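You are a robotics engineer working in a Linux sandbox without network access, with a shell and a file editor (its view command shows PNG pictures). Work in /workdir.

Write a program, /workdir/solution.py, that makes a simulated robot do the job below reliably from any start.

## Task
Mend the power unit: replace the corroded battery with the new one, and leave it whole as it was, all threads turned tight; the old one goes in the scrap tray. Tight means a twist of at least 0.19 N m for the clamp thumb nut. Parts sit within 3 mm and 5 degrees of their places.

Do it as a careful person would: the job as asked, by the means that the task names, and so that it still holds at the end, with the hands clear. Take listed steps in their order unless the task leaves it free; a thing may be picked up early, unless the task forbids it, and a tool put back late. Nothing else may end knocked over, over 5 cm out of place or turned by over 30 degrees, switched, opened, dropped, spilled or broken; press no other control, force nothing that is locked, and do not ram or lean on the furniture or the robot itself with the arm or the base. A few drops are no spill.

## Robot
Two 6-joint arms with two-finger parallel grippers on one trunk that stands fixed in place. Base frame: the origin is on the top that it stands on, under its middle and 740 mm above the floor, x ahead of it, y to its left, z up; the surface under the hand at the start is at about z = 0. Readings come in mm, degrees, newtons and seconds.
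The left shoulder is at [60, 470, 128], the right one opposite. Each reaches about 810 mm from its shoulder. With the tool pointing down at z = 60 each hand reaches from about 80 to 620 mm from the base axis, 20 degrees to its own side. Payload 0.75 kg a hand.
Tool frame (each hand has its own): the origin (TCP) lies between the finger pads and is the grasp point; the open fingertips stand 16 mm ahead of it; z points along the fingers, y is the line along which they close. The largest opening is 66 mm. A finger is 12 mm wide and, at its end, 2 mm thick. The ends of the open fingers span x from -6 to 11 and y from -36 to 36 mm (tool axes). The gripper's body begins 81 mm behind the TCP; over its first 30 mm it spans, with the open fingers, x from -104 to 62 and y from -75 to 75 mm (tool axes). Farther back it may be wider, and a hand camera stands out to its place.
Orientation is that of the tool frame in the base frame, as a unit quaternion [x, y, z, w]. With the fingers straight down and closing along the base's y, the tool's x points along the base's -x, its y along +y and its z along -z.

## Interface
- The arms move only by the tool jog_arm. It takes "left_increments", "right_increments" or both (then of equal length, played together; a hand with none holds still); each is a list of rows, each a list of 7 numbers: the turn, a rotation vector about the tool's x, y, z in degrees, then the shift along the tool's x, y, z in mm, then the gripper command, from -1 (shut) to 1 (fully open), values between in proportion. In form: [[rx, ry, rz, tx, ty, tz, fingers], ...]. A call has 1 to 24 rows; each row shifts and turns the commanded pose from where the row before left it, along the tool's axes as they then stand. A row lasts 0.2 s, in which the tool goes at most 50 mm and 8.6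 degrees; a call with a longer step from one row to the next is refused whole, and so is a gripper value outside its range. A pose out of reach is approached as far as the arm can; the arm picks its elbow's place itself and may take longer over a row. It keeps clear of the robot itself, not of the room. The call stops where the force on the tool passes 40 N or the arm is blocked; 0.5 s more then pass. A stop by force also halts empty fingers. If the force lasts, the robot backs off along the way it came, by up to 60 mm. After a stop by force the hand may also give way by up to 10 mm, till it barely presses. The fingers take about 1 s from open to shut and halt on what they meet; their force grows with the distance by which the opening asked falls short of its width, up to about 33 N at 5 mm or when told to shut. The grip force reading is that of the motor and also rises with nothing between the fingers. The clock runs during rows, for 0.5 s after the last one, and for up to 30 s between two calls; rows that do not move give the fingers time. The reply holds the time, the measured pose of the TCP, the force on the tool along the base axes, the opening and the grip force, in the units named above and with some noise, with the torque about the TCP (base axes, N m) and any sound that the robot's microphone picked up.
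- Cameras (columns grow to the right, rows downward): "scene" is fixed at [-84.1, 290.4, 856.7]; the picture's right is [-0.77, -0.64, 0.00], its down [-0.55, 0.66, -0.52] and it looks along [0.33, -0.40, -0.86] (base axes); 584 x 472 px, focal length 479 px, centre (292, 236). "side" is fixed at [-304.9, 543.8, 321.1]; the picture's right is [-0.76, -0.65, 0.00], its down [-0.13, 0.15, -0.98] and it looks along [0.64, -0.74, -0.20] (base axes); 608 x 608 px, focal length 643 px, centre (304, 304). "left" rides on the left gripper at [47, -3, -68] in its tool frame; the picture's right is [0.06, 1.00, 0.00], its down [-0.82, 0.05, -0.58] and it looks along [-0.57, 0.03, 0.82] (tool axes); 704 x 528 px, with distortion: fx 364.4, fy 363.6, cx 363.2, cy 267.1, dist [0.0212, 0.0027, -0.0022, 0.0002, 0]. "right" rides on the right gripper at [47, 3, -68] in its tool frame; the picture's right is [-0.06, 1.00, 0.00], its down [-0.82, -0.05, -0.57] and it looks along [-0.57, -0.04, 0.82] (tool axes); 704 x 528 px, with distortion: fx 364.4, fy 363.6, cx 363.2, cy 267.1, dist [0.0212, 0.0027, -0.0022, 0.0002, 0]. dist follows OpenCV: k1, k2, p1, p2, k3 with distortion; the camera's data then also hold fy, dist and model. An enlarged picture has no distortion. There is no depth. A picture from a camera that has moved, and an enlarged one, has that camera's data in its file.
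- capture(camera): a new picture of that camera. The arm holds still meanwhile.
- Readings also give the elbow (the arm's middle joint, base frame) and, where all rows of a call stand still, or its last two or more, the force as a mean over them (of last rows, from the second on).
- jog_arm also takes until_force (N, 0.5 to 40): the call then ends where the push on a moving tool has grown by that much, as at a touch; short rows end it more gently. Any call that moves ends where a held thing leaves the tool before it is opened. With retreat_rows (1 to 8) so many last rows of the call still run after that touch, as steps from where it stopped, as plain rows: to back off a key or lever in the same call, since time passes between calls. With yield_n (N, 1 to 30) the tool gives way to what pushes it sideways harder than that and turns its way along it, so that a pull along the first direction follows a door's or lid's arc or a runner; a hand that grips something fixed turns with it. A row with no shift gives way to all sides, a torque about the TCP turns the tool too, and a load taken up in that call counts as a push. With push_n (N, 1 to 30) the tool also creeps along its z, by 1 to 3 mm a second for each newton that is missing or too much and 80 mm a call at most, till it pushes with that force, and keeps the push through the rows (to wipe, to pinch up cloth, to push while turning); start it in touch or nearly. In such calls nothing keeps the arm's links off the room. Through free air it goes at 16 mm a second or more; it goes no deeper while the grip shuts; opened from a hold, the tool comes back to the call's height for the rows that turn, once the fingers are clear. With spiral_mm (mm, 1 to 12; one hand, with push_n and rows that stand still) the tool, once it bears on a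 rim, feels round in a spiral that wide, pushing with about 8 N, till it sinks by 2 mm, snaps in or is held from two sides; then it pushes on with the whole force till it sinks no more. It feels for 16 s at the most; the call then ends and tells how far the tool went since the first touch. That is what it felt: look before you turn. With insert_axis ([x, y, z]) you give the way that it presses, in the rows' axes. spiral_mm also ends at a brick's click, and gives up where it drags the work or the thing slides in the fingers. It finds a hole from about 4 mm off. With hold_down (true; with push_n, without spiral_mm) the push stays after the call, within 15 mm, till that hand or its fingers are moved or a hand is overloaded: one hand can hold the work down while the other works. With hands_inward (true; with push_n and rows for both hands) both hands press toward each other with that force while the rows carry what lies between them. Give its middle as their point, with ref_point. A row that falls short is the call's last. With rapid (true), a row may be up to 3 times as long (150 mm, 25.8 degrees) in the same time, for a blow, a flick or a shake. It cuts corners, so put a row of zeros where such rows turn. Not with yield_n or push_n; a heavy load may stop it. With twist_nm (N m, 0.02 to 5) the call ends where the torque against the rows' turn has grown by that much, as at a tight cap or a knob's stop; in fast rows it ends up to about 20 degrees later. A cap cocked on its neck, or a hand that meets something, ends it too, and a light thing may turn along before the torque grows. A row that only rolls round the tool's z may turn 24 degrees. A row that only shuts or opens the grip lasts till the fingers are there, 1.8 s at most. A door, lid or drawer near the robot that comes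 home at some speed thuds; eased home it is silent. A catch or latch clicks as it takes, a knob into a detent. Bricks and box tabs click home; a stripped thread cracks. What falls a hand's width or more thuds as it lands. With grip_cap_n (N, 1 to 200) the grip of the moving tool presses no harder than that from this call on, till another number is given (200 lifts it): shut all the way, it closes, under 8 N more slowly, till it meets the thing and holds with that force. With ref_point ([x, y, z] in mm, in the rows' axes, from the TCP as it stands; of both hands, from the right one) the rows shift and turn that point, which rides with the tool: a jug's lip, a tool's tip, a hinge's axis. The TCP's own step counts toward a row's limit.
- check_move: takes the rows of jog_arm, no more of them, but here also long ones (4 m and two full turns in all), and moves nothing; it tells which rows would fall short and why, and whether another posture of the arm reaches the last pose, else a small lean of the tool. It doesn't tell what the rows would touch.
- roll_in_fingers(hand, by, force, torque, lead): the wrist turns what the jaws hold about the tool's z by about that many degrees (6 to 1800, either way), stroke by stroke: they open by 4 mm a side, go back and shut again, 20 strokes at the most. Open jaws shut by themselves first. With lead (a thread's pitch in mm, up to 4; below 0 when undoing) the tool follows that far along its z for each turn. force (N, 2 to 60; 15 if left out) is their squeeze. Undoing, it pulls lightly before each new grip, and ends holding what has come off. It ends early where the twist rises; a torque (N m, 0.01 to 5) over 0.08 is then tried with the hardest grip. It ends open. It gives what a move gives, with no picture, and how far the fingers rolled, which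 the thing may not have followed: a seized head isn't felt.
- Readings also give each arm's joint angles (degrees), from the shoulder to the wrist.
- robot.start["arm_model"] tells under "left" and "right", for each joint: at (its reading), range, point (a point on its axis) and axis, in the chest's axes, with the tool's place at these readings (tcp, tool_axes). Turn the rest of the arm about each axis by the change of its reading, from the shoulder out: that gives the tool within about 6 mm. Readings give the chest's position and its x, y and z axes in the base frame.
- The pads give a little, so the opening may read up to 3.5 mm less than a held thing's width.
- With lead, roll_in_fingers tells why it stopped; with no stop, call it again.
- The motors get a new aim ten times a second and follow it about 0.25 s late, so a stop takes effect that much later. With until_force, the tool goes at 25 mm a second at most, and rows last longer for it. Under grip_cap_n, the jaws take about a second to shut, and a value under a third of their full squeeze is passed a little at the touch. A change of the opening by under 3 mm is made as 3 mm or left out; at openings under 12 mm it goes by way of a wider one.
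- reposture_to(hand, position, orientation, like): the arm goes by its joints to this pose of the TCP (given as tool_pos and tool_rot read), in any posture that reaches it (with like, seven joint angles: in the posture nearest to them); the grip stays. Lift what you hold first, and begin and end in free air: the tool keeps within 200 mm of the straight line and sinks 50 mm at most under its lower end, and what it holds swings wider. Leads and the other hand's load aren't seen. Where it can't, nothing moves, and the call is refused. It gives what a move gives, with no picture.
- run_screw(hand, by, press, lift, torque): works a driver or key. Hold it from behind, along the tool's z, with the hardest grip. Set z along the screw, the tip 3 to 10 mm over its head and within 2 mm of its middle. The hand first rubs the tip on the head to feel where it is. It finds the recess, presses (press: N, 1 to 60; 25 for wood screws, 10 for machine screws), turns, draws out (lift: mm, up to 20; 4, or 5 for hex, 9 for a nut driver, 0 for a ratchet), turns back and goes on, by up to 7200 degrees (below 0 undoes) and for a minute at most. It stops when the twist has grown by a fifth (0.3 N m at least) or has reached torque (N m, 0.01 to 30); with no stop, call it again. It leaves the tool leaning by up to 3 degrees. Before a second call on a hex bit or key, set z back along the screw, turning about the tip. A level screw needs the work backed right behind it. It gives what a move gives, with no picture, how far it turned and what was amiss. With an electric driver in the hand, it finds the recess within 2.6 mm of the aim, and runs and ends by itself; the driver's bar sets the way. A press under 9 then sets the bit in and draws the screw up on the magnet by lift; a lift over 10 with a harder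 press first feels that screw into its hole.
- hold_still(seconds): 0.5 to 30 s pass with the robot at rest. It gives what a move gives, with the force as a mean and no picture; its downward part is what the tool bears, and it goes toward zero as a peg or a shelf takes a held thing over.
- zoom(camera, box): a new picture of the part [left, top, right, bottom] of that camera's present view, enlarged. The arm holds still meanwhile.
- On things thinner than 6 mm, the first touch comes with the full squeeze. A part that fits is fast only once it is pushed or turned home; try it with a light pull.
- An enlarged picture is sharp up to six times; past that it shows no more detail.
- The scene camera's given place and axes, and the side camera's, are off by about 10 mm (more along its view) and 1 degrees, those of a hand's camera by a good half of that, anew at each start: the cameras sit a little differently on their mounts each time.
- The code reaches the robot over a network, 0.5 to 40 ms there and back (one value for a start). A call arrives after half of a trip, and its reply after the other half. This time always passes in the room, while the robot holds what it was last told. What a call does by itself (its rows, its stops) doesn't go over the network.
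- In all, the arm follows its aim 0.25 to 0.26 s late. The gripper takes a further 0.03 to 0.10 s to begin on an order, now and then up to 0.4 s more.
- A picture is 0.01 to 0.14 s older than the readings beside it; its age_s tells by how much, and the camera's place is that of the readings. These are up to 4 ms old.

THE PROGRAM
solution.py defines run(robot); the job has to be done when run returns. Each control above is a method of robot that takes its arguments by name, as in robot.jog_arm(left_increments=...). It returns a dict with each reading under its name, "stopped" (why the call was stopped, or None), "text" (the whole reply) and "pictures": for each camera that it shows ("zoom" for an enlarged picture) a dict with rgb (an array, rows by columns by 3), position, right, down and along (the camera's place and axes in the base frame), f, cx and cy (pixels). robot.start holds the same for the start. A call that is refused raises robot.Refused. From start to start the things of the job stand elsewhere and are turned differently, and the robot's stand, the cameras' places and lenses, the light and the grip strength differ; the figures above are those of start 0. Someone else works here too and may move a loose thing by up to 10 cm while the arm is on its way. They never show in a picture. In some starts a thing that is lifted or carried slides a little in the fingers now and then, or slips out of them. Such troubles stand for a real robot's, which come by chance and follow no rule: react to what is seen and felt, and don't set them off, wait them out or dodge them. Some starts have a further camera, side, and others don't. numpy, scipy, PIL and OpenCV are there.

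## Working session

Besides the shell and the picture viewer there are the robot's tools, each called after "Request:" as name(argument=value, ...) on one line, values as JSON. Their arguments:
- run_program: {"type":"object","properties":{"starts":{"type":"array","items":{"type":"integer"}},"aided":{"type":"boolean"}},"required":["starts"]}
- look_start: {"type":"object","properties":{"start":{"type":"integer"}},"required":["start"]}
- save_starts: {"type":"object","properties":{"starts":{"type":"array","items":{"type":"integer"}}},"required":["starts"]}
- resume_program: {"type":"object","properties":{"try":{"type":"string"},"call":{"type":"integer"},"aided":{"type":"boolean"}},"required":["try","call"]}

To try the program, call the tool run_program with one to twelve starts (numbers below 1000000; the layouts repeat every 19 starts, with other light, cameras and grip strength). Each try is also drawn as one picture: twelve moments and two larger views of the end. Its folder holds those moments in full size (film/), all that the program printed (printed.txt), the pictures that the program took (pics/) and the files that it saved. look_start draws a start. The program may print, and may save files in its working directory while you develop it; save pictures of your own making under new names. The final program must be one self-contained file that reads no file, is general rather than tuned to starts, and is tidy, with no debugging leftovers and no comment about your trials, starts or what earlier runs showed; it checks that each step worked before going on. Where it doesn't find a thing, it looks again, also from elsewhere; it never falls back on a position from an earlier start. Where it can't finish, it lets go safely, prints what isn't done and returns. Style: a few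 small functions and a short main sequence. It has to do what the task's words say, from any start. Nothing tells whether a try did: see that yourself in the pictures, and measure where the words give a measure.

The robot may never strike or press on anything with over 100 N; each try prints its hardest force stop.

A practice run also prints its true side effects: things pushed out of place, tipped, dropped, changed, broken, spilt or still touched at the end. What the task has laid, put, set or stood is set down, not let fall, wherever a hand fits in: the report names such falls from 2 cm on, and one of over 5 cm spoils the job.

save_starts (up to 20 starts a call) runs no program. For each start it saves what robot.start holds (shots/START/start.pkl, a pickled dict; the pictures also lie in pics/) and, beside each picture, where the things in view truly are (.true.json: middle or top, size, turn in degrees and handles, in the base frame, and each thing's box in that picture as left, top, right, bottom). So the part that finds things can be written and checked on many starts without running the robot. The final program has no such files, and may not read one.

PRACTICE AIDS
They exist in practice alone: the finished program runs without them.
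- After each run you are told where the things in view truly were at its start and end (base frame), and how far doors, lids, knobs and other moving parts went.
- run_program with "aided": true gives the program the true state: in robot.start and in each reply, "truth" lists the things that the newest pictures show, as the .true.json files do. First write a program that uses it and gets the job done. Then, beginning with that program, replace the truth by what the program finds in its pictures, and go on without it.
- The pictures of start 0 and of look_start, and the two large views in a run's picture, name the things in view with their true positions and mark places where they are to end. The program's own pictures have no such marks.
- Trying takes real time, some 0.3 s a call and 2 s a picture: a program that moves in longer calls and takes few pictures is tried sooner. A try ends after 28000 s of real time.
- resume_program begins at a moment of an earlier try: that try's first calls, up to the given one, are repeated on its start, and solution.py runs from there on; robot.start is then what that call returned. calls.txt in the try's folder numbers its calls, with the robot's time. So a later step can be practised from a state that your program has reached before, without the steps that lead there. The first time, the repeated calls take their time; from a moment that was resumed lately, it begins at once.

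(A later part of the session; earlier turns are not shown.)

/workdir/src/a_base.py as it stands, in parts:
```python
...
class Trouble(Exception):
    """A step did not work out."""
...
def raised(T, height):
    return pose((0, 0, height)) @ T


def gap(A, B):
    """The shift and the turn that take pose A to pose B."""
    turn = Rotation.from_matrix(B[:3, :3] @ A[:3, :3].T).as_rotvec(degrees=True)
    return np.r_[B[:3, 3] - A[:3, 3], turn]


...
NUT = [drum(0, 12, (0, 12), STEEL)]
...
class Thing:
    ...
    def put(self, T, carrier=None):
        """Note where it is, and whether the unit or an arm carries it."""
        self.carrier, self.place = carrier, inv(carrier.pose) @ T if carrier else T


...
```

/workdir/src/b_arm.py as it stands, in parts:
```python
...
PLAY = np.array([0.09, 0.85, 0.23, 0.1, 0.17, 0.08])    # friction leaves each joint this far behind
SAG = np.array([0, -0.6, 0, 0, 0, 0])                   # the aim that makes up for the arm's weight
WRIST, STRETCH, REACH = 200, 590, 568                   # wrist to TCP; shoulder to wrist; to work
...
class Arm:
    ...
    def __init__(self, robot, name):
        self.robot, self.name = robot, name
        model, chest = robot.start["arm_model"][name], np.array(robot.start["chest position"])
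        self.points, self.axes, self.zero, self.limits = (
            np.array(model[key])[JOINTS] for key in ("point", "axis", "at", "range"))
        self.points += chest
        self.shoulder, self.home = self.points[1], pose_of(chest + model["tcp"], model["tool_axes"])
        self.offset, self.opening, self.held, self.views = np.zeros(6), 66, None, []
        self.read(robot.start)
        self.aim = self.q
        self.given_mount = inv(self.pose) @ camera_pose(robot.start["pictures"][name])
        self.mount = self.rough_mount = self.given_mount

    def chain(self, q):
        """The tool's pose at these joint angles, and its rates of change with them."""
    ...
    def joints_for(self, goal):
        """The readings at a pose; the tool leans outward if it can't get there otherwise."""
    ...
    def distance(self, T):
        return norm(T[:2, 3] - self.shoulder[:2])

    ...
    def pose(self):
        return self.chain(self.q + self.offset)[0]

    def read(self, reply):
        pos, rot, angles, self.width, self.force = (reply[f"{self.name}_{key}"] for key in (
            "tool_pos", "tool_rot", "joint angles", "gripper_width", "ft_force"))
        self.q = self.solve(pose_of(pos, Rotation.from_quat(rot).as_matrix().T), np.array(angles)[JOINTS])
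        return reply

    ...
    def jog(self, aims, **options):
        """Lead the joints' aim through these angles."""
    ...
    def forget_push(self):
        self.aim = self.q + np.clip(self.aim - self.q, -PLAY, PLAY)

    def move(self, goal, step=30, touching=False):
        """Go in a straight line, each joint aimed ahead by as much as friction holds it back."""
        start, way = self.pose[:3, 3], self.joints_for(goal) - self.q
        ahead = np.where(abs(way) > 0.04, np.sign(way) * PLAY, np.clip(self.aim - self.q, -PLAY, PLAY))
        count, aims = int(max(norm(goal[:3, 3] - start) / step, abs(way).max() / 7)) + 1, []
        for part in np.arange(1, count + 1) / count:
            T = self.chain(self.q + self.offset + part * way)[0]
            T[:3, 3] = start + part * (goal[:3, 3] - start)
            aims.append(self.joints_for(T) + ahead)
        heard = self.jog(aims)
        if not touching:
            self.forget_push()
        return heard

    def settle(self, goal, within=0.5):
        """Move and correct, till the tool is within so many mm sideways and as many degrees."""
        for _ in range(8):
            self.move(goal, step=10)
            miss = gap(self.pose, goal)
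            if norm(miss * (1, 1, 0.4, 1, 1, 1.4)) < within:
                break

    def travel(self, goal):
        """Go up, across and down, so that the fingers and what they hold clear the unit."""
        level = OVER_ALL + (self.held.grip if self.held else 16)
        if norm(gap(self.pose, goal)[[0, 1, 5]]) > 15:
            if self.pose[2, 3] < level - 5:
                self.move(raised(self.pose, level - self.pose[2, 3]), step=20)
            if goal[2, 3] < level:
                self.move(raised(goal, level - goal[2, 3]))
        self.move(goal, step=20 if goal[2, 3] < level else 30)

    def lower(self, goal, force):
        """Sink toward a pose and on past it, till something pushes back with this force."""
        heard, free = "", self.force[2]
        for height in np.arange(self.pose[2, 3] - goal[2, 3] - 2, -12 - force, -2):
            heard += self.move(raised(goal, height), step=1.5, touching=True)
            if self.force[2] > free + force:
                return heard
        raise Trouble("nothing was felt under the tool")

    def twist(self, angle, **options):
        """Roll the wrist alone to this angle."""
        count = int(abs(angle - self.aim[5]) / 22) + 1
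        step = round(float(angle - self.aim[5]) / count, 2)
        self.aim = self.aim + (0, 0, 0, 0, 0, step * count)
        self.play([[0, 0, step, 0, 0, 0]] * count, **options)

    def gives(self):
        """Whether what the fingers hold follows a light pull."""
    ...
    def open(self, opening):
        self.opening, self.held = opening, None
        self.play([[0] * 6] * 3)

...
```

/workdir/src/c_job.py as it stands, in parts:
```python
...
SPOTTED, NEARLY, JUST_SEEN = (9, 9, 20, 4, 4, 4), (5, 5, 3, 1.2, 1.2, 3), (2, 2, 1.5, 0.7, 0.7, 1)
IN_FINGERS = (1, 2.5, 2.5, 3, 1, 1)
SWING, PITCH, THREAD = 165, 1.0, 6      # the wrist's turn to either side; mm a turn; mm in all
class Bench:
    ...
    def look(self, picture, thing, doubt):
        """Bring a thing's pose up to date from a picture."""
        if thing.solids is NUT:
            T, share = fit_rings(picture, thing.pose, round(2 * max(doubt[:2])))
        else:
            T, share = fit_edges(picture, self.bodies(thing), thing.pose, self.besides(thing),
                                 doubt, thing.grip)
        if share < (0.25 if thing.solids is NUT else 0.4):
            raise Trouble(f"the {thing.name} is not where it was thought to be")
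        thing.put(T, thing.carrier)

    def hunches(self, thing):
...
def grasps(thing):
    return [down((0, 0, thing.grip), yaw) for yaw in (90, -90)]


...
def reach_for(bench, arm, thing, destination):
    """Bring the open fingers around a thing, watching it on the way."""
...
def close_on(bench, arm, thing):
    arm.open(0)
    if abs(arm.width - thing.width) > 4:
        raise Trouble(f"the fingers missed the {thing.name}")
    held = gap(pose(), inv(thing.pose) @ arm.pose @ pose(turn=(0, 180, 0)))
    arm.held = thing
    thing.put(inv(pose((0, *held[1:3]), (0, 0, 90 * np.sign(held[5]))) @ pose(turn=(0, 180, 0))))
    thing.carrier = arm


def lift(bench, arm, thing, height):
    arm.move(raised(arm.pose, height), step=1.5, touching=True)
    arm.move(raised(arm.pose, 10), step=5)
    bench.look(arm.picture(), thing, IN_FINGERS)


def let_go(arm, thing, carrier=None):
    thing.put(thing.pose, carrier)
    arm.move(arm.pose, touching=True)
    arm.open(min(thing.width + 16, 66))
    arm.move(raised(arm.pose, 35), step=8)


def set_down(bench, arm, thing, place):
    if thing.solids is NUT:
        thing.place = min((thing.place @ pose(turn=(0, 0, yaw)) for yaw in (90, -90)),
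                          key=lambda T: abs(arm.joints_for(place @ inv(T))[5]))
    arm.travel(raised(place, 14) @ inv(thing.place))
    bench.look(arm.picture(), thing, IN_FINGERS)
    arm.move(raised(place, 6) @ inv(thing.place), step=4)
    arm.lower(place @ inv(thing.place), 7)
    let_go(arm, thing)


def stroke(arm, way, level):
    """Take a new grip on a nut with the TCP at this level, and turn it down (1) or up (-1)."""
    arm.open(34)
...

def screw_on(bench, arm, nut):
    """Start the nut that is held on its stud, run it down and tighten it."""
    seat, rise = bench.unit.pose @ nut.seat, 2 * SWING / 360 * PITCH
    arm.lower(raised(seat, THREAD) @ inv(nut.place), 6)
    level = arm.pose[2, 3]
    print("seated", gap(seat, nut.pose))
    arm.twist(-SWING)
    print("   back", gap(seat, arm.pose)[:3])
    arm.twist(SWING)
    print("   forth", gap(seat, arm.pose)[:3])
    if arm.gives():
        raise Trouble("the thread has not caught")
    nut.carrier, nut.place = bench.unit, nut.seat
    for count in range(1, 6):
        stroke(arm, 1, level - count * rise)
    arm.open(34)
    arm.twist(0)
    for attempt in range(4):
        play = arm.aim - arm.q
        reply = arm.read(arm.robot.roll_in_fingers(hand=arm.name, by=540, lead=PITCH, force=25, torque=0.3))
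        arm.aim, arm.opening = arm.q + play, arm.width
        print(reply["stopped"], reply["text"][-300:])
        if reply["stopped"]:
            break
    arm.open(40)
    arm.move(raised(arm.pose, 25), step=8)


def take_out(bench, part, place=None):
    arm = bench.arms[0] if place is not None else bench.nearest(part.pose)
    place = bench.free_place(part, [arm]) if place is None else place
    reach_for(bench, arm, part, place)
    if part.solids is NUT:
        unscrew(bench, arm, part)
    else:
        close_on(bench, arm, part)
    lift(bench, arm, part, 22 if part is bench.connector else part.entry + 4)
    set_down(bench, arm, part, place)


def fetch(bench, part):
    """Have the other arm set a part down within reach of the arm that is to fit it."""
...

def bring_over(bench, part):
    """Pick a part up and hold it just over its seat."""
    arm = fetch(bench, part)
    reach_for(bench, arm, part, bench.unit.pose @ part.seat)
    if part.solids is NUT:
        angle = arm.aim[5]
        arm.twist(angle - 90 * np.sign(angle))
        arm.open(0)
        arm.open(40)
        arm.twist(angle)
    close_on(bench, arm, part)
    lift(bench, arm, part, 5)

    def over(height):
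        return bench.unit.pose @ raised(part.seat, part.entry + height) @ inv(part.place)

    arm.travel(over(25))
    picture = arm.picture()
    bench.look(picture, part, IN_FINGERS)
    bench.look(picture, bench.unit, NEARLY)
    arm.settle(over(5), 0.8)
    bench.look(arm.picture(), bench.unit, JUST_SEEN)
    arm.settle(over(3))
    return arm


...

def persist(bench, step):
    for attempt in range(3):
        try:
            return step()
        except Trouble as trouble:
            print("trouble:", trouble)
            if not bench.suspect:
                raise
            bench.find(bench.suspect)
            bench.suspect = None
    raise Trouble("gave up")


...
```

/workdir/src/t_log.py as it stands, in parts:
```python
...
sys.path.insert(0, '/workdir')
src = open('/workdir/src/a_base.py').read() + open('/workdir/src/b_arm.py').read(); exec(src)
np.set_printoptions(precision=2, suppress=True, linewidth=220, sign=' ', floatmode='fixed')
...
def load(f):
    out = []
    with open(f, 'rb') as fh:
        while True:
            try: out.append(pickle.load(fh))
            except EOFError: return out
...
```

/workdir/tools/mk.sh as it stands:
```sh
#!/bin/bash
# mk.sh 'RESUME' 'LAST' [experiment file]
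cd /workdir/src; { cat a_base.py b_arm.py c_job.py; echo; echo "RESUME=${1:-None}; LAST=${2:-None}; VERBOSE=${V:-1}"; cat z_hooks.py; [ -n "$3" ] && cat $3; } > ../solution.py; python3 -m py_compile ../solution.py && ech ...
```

Request:
resume_program(try="024_start0", call=393)

```text
start 0: the program ran to its end; ended at 813 s after 162 calls; force stops 0; side effects: none; picture: runs/026_start0/film.png
truly, at the start (base frame, mm): new battery middle [218.0, 176.0, 28.0], turned 94.0 degrees; battery clamp bar middle [213.0, -80.0, 64.0], turned -90.0 degrees; clamp thumb nut middle [213.0, -12.0, 75.0], turned -90.0 degrees; clamp thumb nut middle [213.0, -148.0, 75.0], turned -90.0 degrees; battery connector middle [242.0, -80.0, 72.0], turned -90.0 degrees; corroded battery middle [213.0, -80.0, 35.0], turned -90.0 degrees; scrap tray top [251.0, -340.0, 4.0], turned -90.0 degrees; lock power unit middle [241.0, -50.0, 39.0], turned -90.0 degrees; leaflet middle [501.0, -3.0, 133.0], turned -98.0 degrees; scrap tray middle [251.0, -340.0, 15.0], turned -90.0 degrees
truly, at the end (base frame, mm): new battery middle [213.0, -80.0, 35.0], turned -91.0 degrees; battery clamp bar middle [213.0, -80.0, 64.0], turned -90.0 degrees; clamp thumb nut middle [135.0, 53.0, 6.0], turned 145.0 degrees; clamp thumb nut middle [143.0, -246.0, 6.0], turned -124.0 degrees; battery connector middle [131.0, -173.0, 13.0], turned -89.0 degrees; corroded battery middle [252.0, -342.0, 32.0], turned -90.0 degrees; scrap tray top [251.0, -340.0, 4.0], turned -90.0 degrees; lock power unit middle [241.0, -50.0, 39.0], turned -90.0 degrees; scrap tray middle [251.0, -340.0, 15.0], turned -90.0 degrees; leaflet middle [501.0, -3.0, 133.0], turned -98.0 degrees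; terminal block middle [586.0, 530.0, 8.0], turned -83.0 degrees; sealed screw tub middle [646.0, 430.0, 32.0], turned -86.0 degrees
.17 -0.96] b [-0.04  0.00 -0.14  0.08  0.04  0.04] z [-11.73   1.02   0.37]
left slow [ 0.98 -0.01] [ 0.99  0.15] [ 0.06  0.94] [-0.04 -1.35] [ 0.15 -0.94] b [ 0.16 -0.00  0.02 -0.04 -0.22 -0.22] z [ 5.91 -0.85 -0.39]
left slow [-1.24 -0.85] [-1.47 -0.69] [ 0.50 -0.21] [-0.90  0.11] [-1.12  1.36] b [-0.06  0.00 -0.27 -0.19  0.46 -0.05] z [-9.32  1.17  0.38]
left fast [-0.51  0.23] [ 1.09  0.75] [ 0.32 -0.25] [-0.28 -0.07] [-0.67 -0.29] b [ 0.19 -0.00 -0.23 -0.07  0.25  0.12] z [ 7.45 -0.85 -0.23]
left fast [ 0.57 -0.44] [-0.81  0.18] [-0.49 -0.11] [ 0.06  0.71] [ 0.61 -0.17] b [-0.11  0.00 -0.19 -0.06  0.08  0.09] z [ 3.34 -0.44 -0.31]
left fast [-0.96 -0.44] [-1.52 -0.51] [ 1.15  0.24] [-1.19  1.08] [-0.58  1.39] b [ 0.00  0.00 -0.13 -0.13  0.19  0.22] z [-6.22  1.09  0.30]
left fast [-0.85  0.20] [ 0.47 -2.20] [-0.49  1.57] [ 0.09 -0.18] [ 0.51 -0.66] b [-0.07 -0.00  0.44  0.11 -0.31  0.17] z [ 5.53 -0.84 -0.23]
left fast [ 0.84 -1.70] [-1.46  1.86] [ 0.94 -0.57] [-0.16 -0.49] [ 0.18 -0.51] b [-0.12  0.00 -0.30  0.27 -0.06 -0.10] z [-8.62  0.77  0.45]
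right slow [ 1.74  1.39] [-1.29  1.60] [-0.26 -1.33] [-0.80 -0.20] [-0.38 -0.21] b [-0.07  0.00 -0.40 -0.32  0.48 -0.30] z [-5.08 -0.87  0.25]
right slow [-0.70  1.88] [ 0.47 -0.60] [-0.04  0.58] [-0.25  0.40] [-0.35  0.44] b [ 0.09  0.00 -0.16 -0.05  0.30 -0.31] z [-2.49 -0.32  0.10]
right slow [ 0.93  0.30] [ 1.13 -0.72] [-1.31 -2.19] [ 1.38  1.24] [ 1.38  1.16] b [ 0.23  0.00 -0.66 -0.10  0.23 -0.12] z [-1.34 -0.14 -0.00]
right slow [ 0.53  0.81] [-0.46 -0.46] [-0.58  1.07] [ 1.16 -1.12] [ 1.07 -1.18] b [-0.09  0.00  0.11 -0.20 -0.14 -0.11] z [-2.66 -0.14  0.01]
right slow [-1.00  1.96] [-0.32  0.69] [ 0.00  0.24] [-0.71  0.19] [-0.63  0.53] b [-0.09  0.00  0.29 -0.04 -0.23 -0.19] z [-2.98 -0.37  0.03]
right fast [ 0.72  0.85] [ 0.40 -1.73] [-0.11  0.51] [-1.04 -0.86] [-0.74 -0.45] b [ 0.17  0.00 -0.41 -0.07  0.34  0.30] z [-1.04 -0.27  0.17]
right fast [ 0.49  0.59] [ 0.17  0.62] [ 0.34 -0.45] [-0.22  0.74] [-0.22  1.07] b [ 0.11  0.00  0.06 -0.09  0.02  0.28] z [-3.14 -0.58  0.18]
right fast [ 0.58  1.90] [ 0.37 -1.36] [-0.37 -0.49] [ 0.11  0.57] [ 0.21  0.78] b [ 0.20  0.00 -0.60 -0.13  0.43  0.34] z [-3.08 -0.57  0.02]
right fast [-0.39  0.91] [-0.87  0.44] [-0.33 -0.58] [ 0.44  0.23] [ 0.84  0.15] b [-0.12  0.00 -0.06 -0.08 -0.10 -0.02] z [-1.37 -0.08  0.02]
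right fast [ 0.11  0.67] [ 0.30  1.22] [ 0.68  0.31] [-1.52 -0.35] [-1.09 -0.19] b [-0.02  0.00 -0.02  0.09  0.54 -0.06] z [-6.26 -0.78  0.50]
```

```bash
cd /workdir; python3 - <<'EOF'
s=open('src/b_arm.py').read()
s=s.replace("""SAG = np.array""","""FINE = np.array([0.04, 0.15, 0.05, 0.05, 0.05, 0.1])    # smaller steps are not worth making
SHOULDER = np.eye(6)[1]
SAG = np.array""")
s=s.replace("np.where(abs(way) > 0.04, np.sign","np.where(abs(way) > FINE, np.sign")
a=s.index('    def settle(self'); b=s.index('    def travel(')
s=s[:a]+'''    def settle(self, goal, within=0.5):
        """Move and correct, till the tool is within so many mm sideways and as many degrees."""
        for _ in range(12):
            self.move(goal, step=10)
            if norm(gap(self.pose, goal) * (1, 1, 0.25, 0.7, 0.7, 1.2)) < within:
                break

    def hover(self, goal, height):
        """The pose above a goal from which the shoulder alone leads down to it."""
        return self.chain(self.joints_for(goal) + self.offset - SHOULDER * np.degrees(height / self.distance(goal)))[0]

    def dip(self, depth, force):
        """Sink by the shoulder alone, which keeps the tool best on its line; whether it touched."""
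        level, free = self.pose[2, 3] - depth, self.force[2]
        aim = self.aim + SHOULDER * (self.q + 0.7 * PLAY - self.aim)
        for step in np.arange(0.2, 5, 0.2):
            self.jog([aim + SHOULDER * step])
            print("      dip", gap(pose(), self.pose)[:3], self.force)
            if self.force[2] > free + force or self.pose[2, 3] < level:
                break
        return self.pose[2, 3] > level

    def feel_around(self):
        """Press down and search in a spiral for the way in."""
        reply = self.read(self.robot.jog_arm(**{self.name + "_increments": [[0] * 6 + [-1]] * 3},
                                             push_n=8, spiral_mm=3))
        self.aim = self.q - SAG
        self.forget_push()

'''+s[b:]
s=s.replace('''    def lower(self, goal, force):
        """Sink toward a pose and on past it, till something pushes back with this force."""
        heard, free = "", self.force[2]
''','''    def lower(self, goal, force):
        """Sink toward a pose and on past it, till something pushes back with this force."""
        heard, free = "", min(self.force[2], 0)
''')
open('src/b_arm.py','w').write(s)

s=open('src/c_job.py').read()
a=s.index('def screw_on('); b=s.index('def take_out(')
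s=s[:a]+'''def screw_on(bench, arm, nut):
    """Run a nut down its stud and tighten it."""
    level, rise = arm.pose[2, 3], 2 * SWING / 360 * PITCH
    nut.carrier, nut.place = bench.unit, nut.seat
    for count in range(1, 5):
        stroke(arm, 1, level - count * rise)
    arm.open(34)
    arm.twist(0)
    for attempt in range(4):
        reply = arm.read(arm.robot.roll_in_fingers(hand=arm.name, by=540, lead=PITCH, force=25, torque=0.3))
        arm.aim, arm.opening = arm.q - SAG, arm.width
        print(reply["stopped"], gap(bench.unit.pose @ nut.seat, arm.pose)[:3], reply["text"][-300:])
        if reply["stopped"]:
            break
    arm.open(40)
    arm.move(raised(arm.pose, 25), step=8)


'''+s[b:]
a=s.index('def bring_over('); b=s.index('def persist(')
s=s[:a]+'''def pick_up(bench, part):
    arm = fetch(bench, part)
    reach_for(bench, arm, part, bench.unit.pose @ part.seat)
    if part.solids is NUT:
        angle = arm.aim[5]
        arm.twist(angle - 90 * np.sign(angle))
        arm.open(0)
        arm.open(40)
        arm.twist(angle)
    close_on(bench, arm, part)
    lift(bench, arm, part, 5)
    return arm


def line_up(bench, arm, part):
    """Hold a part just over its seat."""
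    def entry():
        return bench.unit.pose @ raised(part.seat, part.entry) @ inv(part.place)

    arm.travel(raised(entry(), 25))
    picture = arm.picture()
    bench.look(picture, part, IN_FINGERS)
    bench.look(picture, bench.unit, NEARLY)
    arm.settle(arm.hover(entry(), 6), 1)
    bench.look(arm.picture(), bench.unit, JUST_SEEN)
    arm.settle(arm.hover(entry(), 5))


def home(bench, arm, part):
    """Push a part that has found its way in down to its seat; whether it got there."""
    seat = bench.unit.pose @ part.seat
    if part.solids is NUT:
        arm.twist(-SWING)
        print("   back", gap(seat, arm.pose)[:3], arm.force)
        arm.twist(SWING)
        print("   forth", gap(seat, arm.pose)[:3], arm.force)
        return not arm.gives()
    goal = seat @ inv(part.place)
    heard = arm.lower(goal, 32 if part is bench.connector else 22)
    print("seated", gap(seat, part.pose))
    return gap(seat, part.pose)[2] < 2.5


def put_in(bench, part):
    arm = pick_up(bench, part)
    for attempt in range(6):
        line_up(bench, arm, part)
        touched = arm.dip(9, 7)
        print("dipped", touched, gap(bench.unit.pose @ part.seat, part.pose))
        if touched and attempt:
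            arm.feel_around()
        if home(bench, arm, part):
            break
        arm.move(raised(arm.pose, 20), step=5)
    else:
        raise Trouble(f"the {part.name} does not go in")
    if part.solids is NUT:
        return screw_on(bench, arm, part)
    let_go(arm, part, bench.unit)
    part.place = part.seat


'''+s[b:]
s=s.replace('''    let_go(arm, thing)

''','''    let_go(arm, thing)
    flat = gap(pose(), thing.pose)
    thing.put(pose((*flat[:2], place[2, 3]), (0, 0, flat[5])))

''')
s=s.replace('''    thing.put(inv(pose((0, *held[1:3]), (0, 0, 90''','''    thing.put(inv(pose((0, held[1] * (thing.solids is not NUT), held[2]), (0, 0, 90''')
s=s.replace('''        thing.put(T, thing.carrier)
''','''        if not (thing.solids is NUT and thing.carrier and norm(gap(thing.pose, T)[:3]) < 2):
            thing.put(T, thing.carrier)
''')
open('src/c_job.py','w').write(s)
EOF
cat > src/x1.py <<'EOF'
_restore = restore
def restore(robot, f):
    b = _restore(robot, f)
    for n in b.nuts: n.place[2, 3] = 0
    return b
EOF
tools/mk.sh '("024_start0","NUT1")' None x1.py
```

```text
built
```

Request:
resume_program(try="024_start0", call=393, aided=true)

```text
start 0: the program ran to its end; ended at 584 s after 50 calls; force stops 0; side effects: pu nut0 is still touched; picture: runs/027_start0/film.png
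truly, at the start (base frame, mm): new battery middle [218.0, 176.0, 28.0], turned 94.0 degrees; battery clamp bar middle [213.0, -80.0, 64.0], turned -90.0 degrees; clamp thumb nut middle [213.0, -12.0, 75.0], turned -90.0 degrees; clamp thumb nut middle [213.0, -148.0, 75.0], turned -90.0 degrees; battery connector middle [242.0, -80.0, 72.0], turned -90.0 degrees; corroded battery middle [213.0, -80.0, 35.0], turned -90.0 degrees; scrap tray top [251.0, -340.0, 4.0], turned -90.0 degrees; lock power unit middle [241.0, -50.0, 39.0], turned -90.0 degrees; leaflet middle [501.0, -3.0, 133.0], turned -98.0 degrees; scrap tray middle [251.0, -340.0, 15.0], turned -90.0 degrees
truly, at the end (base frame, mm): new battery middle [212.0, -80.0, 35.0], turned -91.0 degrees; battery clamp bar middle [213.0, -80.0, 64.0], turned -90.0 degrees; clamp thumb nut middle [213.0, -12.0, 81.0], turned 26.0 degrees; clamp thumb nut middle [143.0, -246.0, 6.0], turned -124.0 degrees; battery connector middle [131.0, -173.0, 13.0], turned -89.0 degrees; corroded battery middle [252.0, -342.0, 32.0], turned -90.0 degrees; scrap tray top [251.0, -340.0, 4.0], turned -90.0 degrees; lock power unit middle [241.0, -50.0, 39.0], turned -90.0 degrees; scrap tray middle [251.0, -340.0, 15.0], turned -90.0 degrees; leaflet middle [501.0, -3.0, 133.0], turned -98.0 degrees
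 NUT1 call 393 t 0 cpu 0
  L001 #398 thumb nut q0.80 d [-1.3  1.5  0.   0.   0.   0. ] at [138.   48.8  -0.    0.1  -0.2  89.3] [135  53   6]y145t0 [ 143 -246    6]y-124t0
   settle left 4 [-0.1  0.1 -0.4 -0.  -0.1 -0.3]
  L002 #404 thumb nut q0.65 d [-0.8 -0.5  0.   0.   0.   0. ] at [138.5  48.   -0.    0.1  -0.2  89.3] [135  53   6]y145t0 [ 143 -246    6]y-124t0
   settle left 8 [-0.2  0.  -0.1 -0.2 -0.2 -0.1]
   closed left 22.9 [   0.     0.    21.2 -127.3 -127.3    0. ]
  L003 #420 thumb nut q0.44 d [ 1.   0.7  0.  -0.   0.   0. ] at [137.3  53.3  10.5   0.9  -0.7  89.3] [133  58  17]y143t1 [ 143 -246    6]y-124t0
  L004 #423 thumb nut q0.43 d [ 1.   0.5 -0.   0.   0.   0. ] at [218.4 -14.4 108.1  -0.3   0.4  -0. ] [213 -13 114]y54t0 [ 143 -246    6]y-124t0
  L005 #423 power uni q0.77 d [ 0.6  0.2  0.2 -0.1 -0.2  0.1] at [218.4 -82.6   0.3  -0.1   0.   -0.4] [241 -50  39]y-90t0
   settle left 5 [-0.7  0.1 -0.9  0.2 -0.  -0.1]
  L006 #429 power uni q0.81 d [ 0.5 -0.  -0.   0.  -0.   0.1] at [218.9 -82.6   0.3  -0.1  -0.   -0.3] [241 -50  39]y-90t0
   settle left 2 [ 0.3  0.3 -0.1  0.  -0.1  0.1]
      dip [219.6 -14.3 103.2] [-1.0, 4.8, 0.0]
      dip [219.6 -14.4 103.2] [0.4, 3.1, -0.4]
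      dip [219.3 -15.  101.5] [-1.4, 5.4, -0.2]
      dip [219.5 -14.9 100.9] [-1.1, 3.8, -1.4]
      dip [219.7 -14.9  98.6] [-2.0, 4.0, -0.8]
      dip [219.8 -15.1  97.3] [-0.3, 2.4, 0.9]
      dip [219.7 -14.6  96.1] [-2.9, 6.7, 4.6]
      dip [219.7 -14.6  96.1] [-3.6, 9.0, 4.1]
      dip [219.7 -14.6  96.1] [-3.0, 10.3, 5.6]
      dip [219.7 -14.7  96.1] [-2.8, 8.8, 6.3]
      dip [219.7 -14.7  96. ] [-3.1, 9.6, 10.2]
dipped True [ 0.5 -0.1  5.7  0.5  0.2  0.2]
    #443 jog_arm  ['stopped in row 7 (left hand): the held thing left the tool; the commanded pose is now the measured one']
trouble: stopped in row 7 (left hand): the held thing left the tool; the commanded pose is now the measured one
TROUBLE stopped in row 7 (left hand): the held thing left the tool; the commanded pose is now the measured one call 443
  File "solution.py", line 914, in persist
    return step()
  File "solution.py", line 931, in <lambda>
    ("NUT1", lambda: put_in(bench, bench.nuts[1])), ("NUT0", lambda: put_in(bench, bench.nuts[0])),
                     ~~~~~~^^^^^^^^^^^^^^^^^^^^^^
  File "solution.py", line 900, in put_in
    if home(bench, arm, part):
       ~~~~^^^^^^^^^^^^^^^^^^
  File "solution.py", line 881, in home
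    arm.twist(-SWING)
    ~~~~~~~~~^^^^^^^^

== end call 443
```

```bash
cd /workdir; cat runs/$(ls runs | tail -1)/printed.txt | grep -v '^right\|^chest\|^left'
```

```text
== NUT1 call 393 t 0 cpu 0
  L001 #398 thumb nut q0.80 d [-1.3  1.5  0.   0.   0.   0. ] at [138.   48.8  -0.    0.1  -0.2  89.3] [135  53   6]y145t0 [ 143 -246    6]y-124t0
   settle left 4 [-0.1  0.1 -0.4 -0.  -0.1 -0.3]
  L002 #404 thumb nut q0.65 d [-0.8 -0.5  0.   0.   0.   0. ] at [138.5  48.   -0.    0.1  -0.2  89.3] [135  53   6]y145t0 [ 143 -246    6]y-124t0
   settle left 8 [-0.2  0.  -0.1 -0.2 -0.2 -0.1]
   closed left 22.9 [   0.     0.    21.2 -127.3 -127.3    0. ]
  L003 #420 thumb nut q0.44 d [ 1.   0.7  0.  -0.   0.   0. ] at [137.3  53.3  10.5   0.9  -0.7  89.3] [133  58  17]y143t1 [ 143 -246    6]y-124t0
  L004 #423 thumb nut q0.43 d [ 1.   0.5 -0.   0.   0.   0. ] at [218.4 -14.4 108.1  -0.3   0.4  -0. ] [213 -13 114]y54t0 [ 143 -246    6]y-124t0
  L005 #423 power uni q0.77 d [ 0.6  0.2  0.2 -0.1 -0.2  0.1] at [218.4 -82.6   0.3  -0.1   0.   -0.4] [241 -50  39]y-90t0
   settle left 5 [-0.7  0.1 -0.9  0.2 -0.  -0.1]
  L006 #429 power uni q0.81 d [ 0.5 -0.  -0.   0.  -0.   0.1] at [218.9 -82.6   0.3  -0.1  -0.   -0.3] [241 -50  39]y-90t0
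   settle left 2 [ 0.3  0.3 -0.1  0.  -0.1  0.1]
      dip [219.6 -14.3 103.2] [-1.0, 4.8, 0.0]
      dip [219.6 -14.4 103.2] [0.4, 3.1, -0.4]
      dip [219.3 -15.  101.5] [-1.4, 5.4, -0.2]
      dip [219.5 -14.9 100.9] [-1.1, 3.8, -1.4]
      dip [219.7 -14.9  98.6] [-2.0, 4.0, -0.8]
      dip [219.8 -15.1  97.3] [-0.3, 2.4, 0.9]
      dip [219.7 -14.6  96.1] [-2.9, 6.7, 4.6]
      dip [219.7 -14.6  96.1] [-3.6, 9.0, 4.1]
      dip [219.7 -14.6  96.1] [-3.0, 10.3, 5.6]
      dip [219.7 -14.7  96.1] [-2.8, 8.8, 6.3]
      dip [219.7 -14.7  96. ] [-3.1, 9.6, 10.2]
dipped True [ 0.5 -0.1  5.7  0.5  0.2  0.2]
    #443 jog_arm  ['stopped in row 7 (left hand): the held thing left the tool; the commanded pose is now the measured one']
trouble: stopped in row 7 (left hand): the held thing left the tool; the commanded pose is now the measured one
TROUBLE stopped in row 7 (left hand): the held thing left the tool; the commanded pose is now the measured one call 443
  File "solution.py", line 914, in persist
    return step()
  File "solution.py", line 931, in <lambda>
    ("NUT1", lambda: put_in(bench, bench.nuts[1])), ("NUT0", lambda: put_in(bench, bench.nuts[0])),
                     ~~~~~~^^^^^^^^^^^^^^^^^^^^^^
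  File "solution.py", line 900, in put_in
    if home(bench, arm, part):
       ~~~~^^^^^^^^^^^^^^^^^^
  File "solution.py", line 881, in home
    arm.twist(-SWING)
    ~~~~~~~~~^^^^^^^^

== end call 443
```

```bash
cd /workdir; python3 - <<'EOF'
import sys; sys.path.insert(0,'src')
from t_log import *
for n,k,kw,r in load('runs/027_start0/log.pkl')[-3:]:
    print(n,k,len(kw['left_increments']),kw['left_increments'][0]); print({a:b for a,b in r.items() if a.startswith('left') or a in('time','stopped')}); print([ (t['centre'],t['yaw'],t['tilt']) for t in r.get('truth',[]) if 'nut' in t['name']])
EOF
cp runs/027_start0/film.png /tmp/a.png
```

```text
441 jog_arm 1 [0.06, 0.19, 0.01, 0.1, -0.1, 1.8, -1.0]
{'stopped': None, 'time': 581.2, 'left_tool_pos': [209.0, -22.0, 93.1], 'left_tool_rot': [0.721, 0.692, 0.016, 0.021], 'left_ft_force': [-2.8, 8.8, 6.3], 'left_torque': [-0.12, -0.09, -0.03], 'left_gripper_width': 22.9, 'left_grasp_force': 33.2, 'left_joint angles': [74.2, 33.3, 0.0, 66.9, -2.8, 78.5, -17.7], 'left_elbow': [118.2, 263.9, 346.0], "left joints allow a turn about the tool's z of": [150.0, -190.0]}
[([213.0, -12.0, 81.0], 54.0, 0), ([143.0, -246.0, 6.0], -124.0, 0)]
442 jog_arm 1 [0.06, 0.19, 0.01, 0.1, -0.1, 1.8, -1.0]
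{'stopped': None, 'time': 581.9, 'left_tool_pos': [209.0, -22.0, 93.0], 'left_tool_rot': [0.721, 0.692, 0.016, 0.021], 'left_ft_force': [-3.1, 9.6, 10.2], 'left_torque': [-0.03, -0.12, -0.04], 'left_gripper_width': 22.9, 'left_grasp_force': 33.0, 'left_joint angles': [74.2, 33.3, 0.0, 66.9, -2.8, 78.6, -17.7], 'left_elbow': [118.1, 263.1, 346.1], "left joints allow a turn about the tool's z of": [150.0, -190.0]}
[([213.0, -12.0, 81.0], 54.0, 0), ([143.0, -246.0, 6.0], -124.0, 0)]
443 jog_arm 7 [0, 0, -21.04, 0, 0, 0, -1.0]
{'stopped': 'stopped in row 7 (left hand): the held thing left the tool; the commanded pose is now the measured one', 'time': 584.3, 'left_tool_pos': [194.3, -30.8, 91.5], 'left_tool_rot': [-0.438, 0.899, -0.021, 0.008], 'left_ft_force': [1.0, -4.2, 0.9], 'left_torque': [0.13, 0.06, 0.01], 'left_gripper_width': 0.0, 'left_grasp_force': 26.2, 'left_joint angles': [75.5, 33.6, 0.0, 66.7, -1.5, 77.5, 127.8], 'left_elbow': [114.0, 260.9, 345.0], "left joints allow a turn about the tool's z of": [300.0, -40.0]}
[([213.0, -12.0, 81.0], 26.0, 0), ([143.0, -246.0, 6.0], -124.0, 0)]
```

View /tmp/a.png

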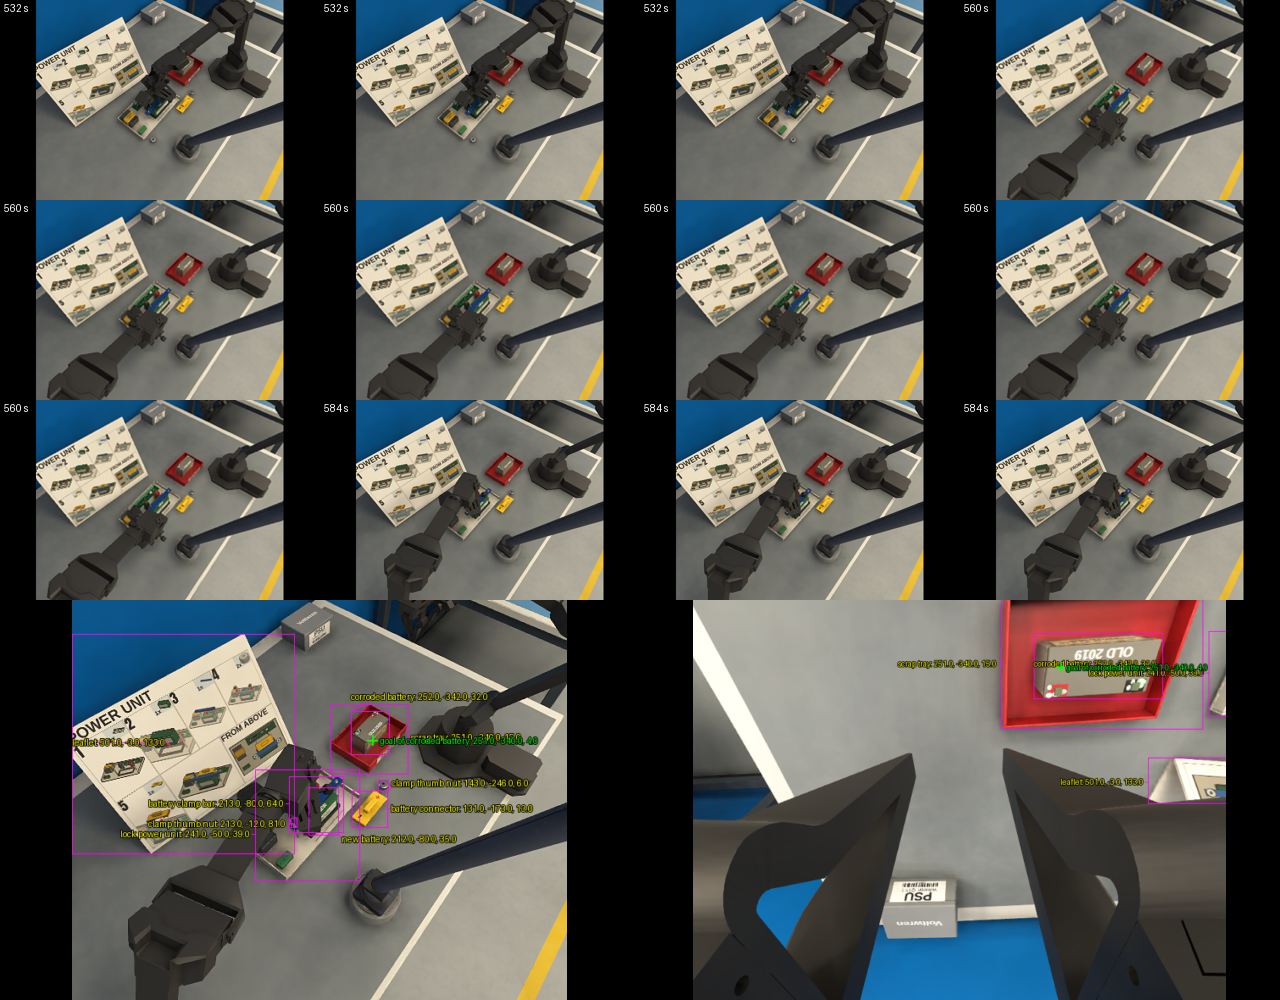

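```bash
cd /workdir; python3 - <<'EOF'
s=open('src/b_arm.py').read()
s=s.replace('''        """Roll the wrist alone to this angle."""
        count = int(abs(angle - self.aim[5]) / 22) + 1
        step = round(float(angle - self.aim[5]) / count, 2)
        self.aim = self.aim + (0, 0, 0, 0, 0, step * count)
''','''        """Roll the wrist alone to this angle, counted clockwise from its middle."""
        turn = angle - self.sense * self.aim[5]
        count = int(abs(turn) / 22) + 1
        step = round(float(turn) / count, 2)
        self.aim = self.aim + (0, 0, 0, 0, 0, self.sense * step * count)
''')
s=s.replace('''        self.offset, self.opening''','''        self.sense = np.sign(self.axes[5] @ self.home[:3, 2])
        self.offset, self.opening''')
open('src/b_arm.py','w').write(s)
s=open('src/c_job.py').read()
s=s.replace("        angle = arm.aim[5]\n","        angle = arm.sense * arm.aim[5]\n")
s=s.replace('''    bench.look(arm.picture(), bench.unit, JUST_SEEN)
    arm.settle(arm.hover(entry(), 5))
''','''    bench.look(arm.picture(), bench.unit, JUST_SEEN)
    if part.solids is NUT:
        before = part.pose
        arm.twist(-SWING)
        part.place = part.place @ pose(turn=(0, 0, gap(part.pose, before)[5]))
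    arm.settle(arm.hover(entry(), 5))
''')
s=s.replace('''        arm.twist(-SWING)
        print("   back", gap(seat, arm.pose)[:3], arm.force)
''','''        arm.move(raised(arm.pose, -1.5), touching=True)
        print("   back", gap(seat, arm.pose)[:3], arm.force)
''')
s=s.replace('''    arm.travel(raised(entry(), 25))
''','''    if part.solids is NUT:
        part.place = easiest(arm, part, bench.unit.pose @ part.seat)
    arm.travel(raised(entry(), 25))
''')
s=s.replace('''def set_down(bench, arm, thing, place):
    if thing.solids is NUT:
        thing.place = min((thing.place @ pose(turn=(0, 0, yaw)) for yaw in (90, -90)),
                          key=lambda T: abs(arm.joints_for(place @ inv(T))[5]))
''','''def easiest(arm, nut, destination):
    """A nut is round: count its turn in the fingers so that the wrist gets there most easily."""
    options = [pose(nut.place[:3, 3]) @ pose(turn=Rotation.from_matrix(grasp[:3, :3].T).as_rotvec(degrees=True))
               for grasp in grasps(nut)]
    return min(options, key=lambda T: abs(arm.joints_for(destination @ inv(T))[5]))


def set_down(bench, arm, thing, place):
    if thing.solids is NUT:
        thing.place = easiest(arm, thing, place)
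''')
s=s.replace("arm.dip(9, 7)","arm.dip(9, 5)")
open('src/c_job.py','w').write(s)
EOF
cat > src/x1.py <<'EOF'
_restore = restore
def restore(robot, f):
    b = _restore(robot, f)
    for n in b.nuts: n.place[2, 3] = 0
    return b
EOF
tools/mk.sh '("024_start0","NUT1")' None x1.py
```

```text
built
```

Request:
resume_program(try="024_start0", call=393, aided=true)

```text
start 0: the program ran to its end; ended at 946 s after 221 calls; force stops 0; side effects: none; picture: runs/028_start0/film.png
truly, at the start (base frame, mm): new battery middle [218.0, 176.0, 28.0], turned 94.0 degrees; battery clamp bar middle [213.0, -80.0, 64.0], turned -90.0 degrees; clamp thumb nut middle [213.0, -12.0, 75.0], turned -90.0 degrees; clamp thumb nut middle [213.0, -148.0, 75.0], turned -90.0 degrees; battery connector middle [242.0, -80.0, 72.0], turned -90.0 degrees; corroded battery middle [213.0, -80.0, 35.0], turned -90.0 degrees; scrap tray top [251.0, -340.0, 4.0], turned -90.0 degrees; lock power unit middle [241.0, -50.0, 39.0], turned -90.0 degrees; leaflet middle [501.0, -3.0, 133.0], turned -98.0 degrees; scrap tray middle [251.0, -340.0, 15.0], turned -90.0 degrees
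truly, at the end (base frame, mm): new battery middle [212.0, -80.0, 35.0], turned -91.0 degrees; battery clamp bar middle [212.0, -79.0, 64.0], turned -91.0 degrees; clamp thumb nut middle [213.0, -12.0, 75.0], turned -97.0 degrees; clamp thumb nut middle [212.0, -148.0, 75.0], turned -178.0 degrees; battery connector middle [241.0, -80.0, 72.0], turned -90.0 degrees; corroded battery middle [252.0, -342.0, 32.0], turned -90.0 degrees; scrap tray top [251.0, -340.0, 4.0], turned -90.0 degrees; scrap tray middle [251.0, -340.0, 15.0], turned -90.0 degrees
.3, -0.3] [-0.14, -0.01, 0.01]
   stroke 1 [ 218.5 -149.1   87.9] 22.9 -0.8894599178901785 [2.0, 3.4, -0.2] [-0.1, 0.09, 0.03]
   stroke 1 [ 218.3 -149.    86.9] 22.9 -0.8006789614045147 [0.4, 0.6, 0.8] [-0.11, 0.19, 0.01]
   stroke 1 [ 218.4 -148.5   86.4] 23.3 -0.782526195092828 [0.3, 3.2, -6.3] [-0.04, 0.13, -0.01]
    #559 roll_in_fingers 540 ['fingers rolled: 332.0', 'strokes: 7', 'stopped: the twist at the wrist rose to the torque asked for']
the twist at the wrist rose to the torque asked for [-1.  -2.3 16.5] _force: 0.1
right_joint angles: [61.8, 5.8, 0.0, 111.0, 3.4, 67.2, 2.5]
right_elbow: [101.9, -391.1, 419.9]
chest position: [-0.0, 0.1, 128.1]
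chest axes: [[1.0, 0.0, 0.0], [0.0, 1.0, 0.0], [0.0, 0.0, 1.0]]
fingers rolled: 332.0
strokes: 7
stopped: the twist at the wrist rose to the torque asked for
== CONN call 561 t 885.7 cpu 4
  L016 #565 connector q0.95 d [ 7.   0.1 -1.2 -0.6 -0.2  0.6] at [ 138.2 -177.3   -1.3   -0.1   -0.4    0.4] [ 131 -173   13]y-89t0
   settle right 2 [ 0.7  0.6  0.1  0.  -0.   0. ]
  L017 #569 connector q0.97 d [-0.4  1.   1.2 -0.2  0.  -0. ] at [ 137.7 -176.3   -0.1   -0.3   -0.4    0.4] [ 131 -173   13]y-89t0
   settle right 2 [-0.3 -0.1 -1.   0.1 -0.   0.1]
   closed right 12.9 [   0.8   -0.    28.2  127.3 -127.3   -0. ]
  L018 #575 connector q0.80 d [-0.3  1.3  0.  -0.1  0.1 -1. ] at [ 135.5 -173.7   11.2   -0.    -0.6   -0.7] [ 129 -170   24]y-90t0
  L019 #579 connector q0.72 d [ 0.1 -0.2  0.6 -0.4 -0.2 -0.1] at [249.5 -81.7  92.8  -0.2  -0.2  -0.3] [244 -80 105]y-90t0
  L020 #579 power uni q0.82 d [-1.1  1.  -0.4  0.   0.1 -0.1] at [217.8 -81.4  -1.1   0.1   0.1  -0.6] [240 -50  39]y-90t0
   settle right 6 [ 0.3  0.1  2.4  0.2 -0.4  0. ]
  L021 #586 power uni q0.85 d [-0.4 -0.1  0.9  0.1 -0.2 -0. ] at [217.5 -81.5  -0.3   0.1  -0.1  -0.7] [240 -50  39]y-90t0
   settle right 4 [ 0.1 -0.3 -0.3 -0.2 -0.1 -0.2]
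      dip [246.4 -82.4  98. ] [-1.7, -4.3, -0.5]
      dip [246.4 -82.2  98.1] [-1.3, -2.9, -0.1]
      dip [246.5 -81.9  96.6] [-1.2, -0.6, -0.2]
      dip [246.9 -82.   94.6] [-2.0, -3.2, -0.5]
      dip [246.8 -82.   94. ] [-1.3, -1.8, 0.8]
      dip [247.  -81.8  93.1] [-1.4, -1.2, -0.4]
      dip [246.8 -81.9  91.5] [-2.9, -5.2, 2.3]
      dip [246.9 -81.9  91.5] [-0.9, -1.5, 7.4]
dipped True [ 1.   0.6  5.2 -0.1 -0.5 -0.3]
    #605 jog_arm  ['heard: snap']
   lower [-0.2 -0.3  1.2  1.5 -0.8 -0. ] F [-6.4, -13.1, 34.1]
seated [ 0.1  0.4  1.2  1.5 -0.8 -0. ]
== rest call 613 t 942.8 cpu 5
== end call 614
```

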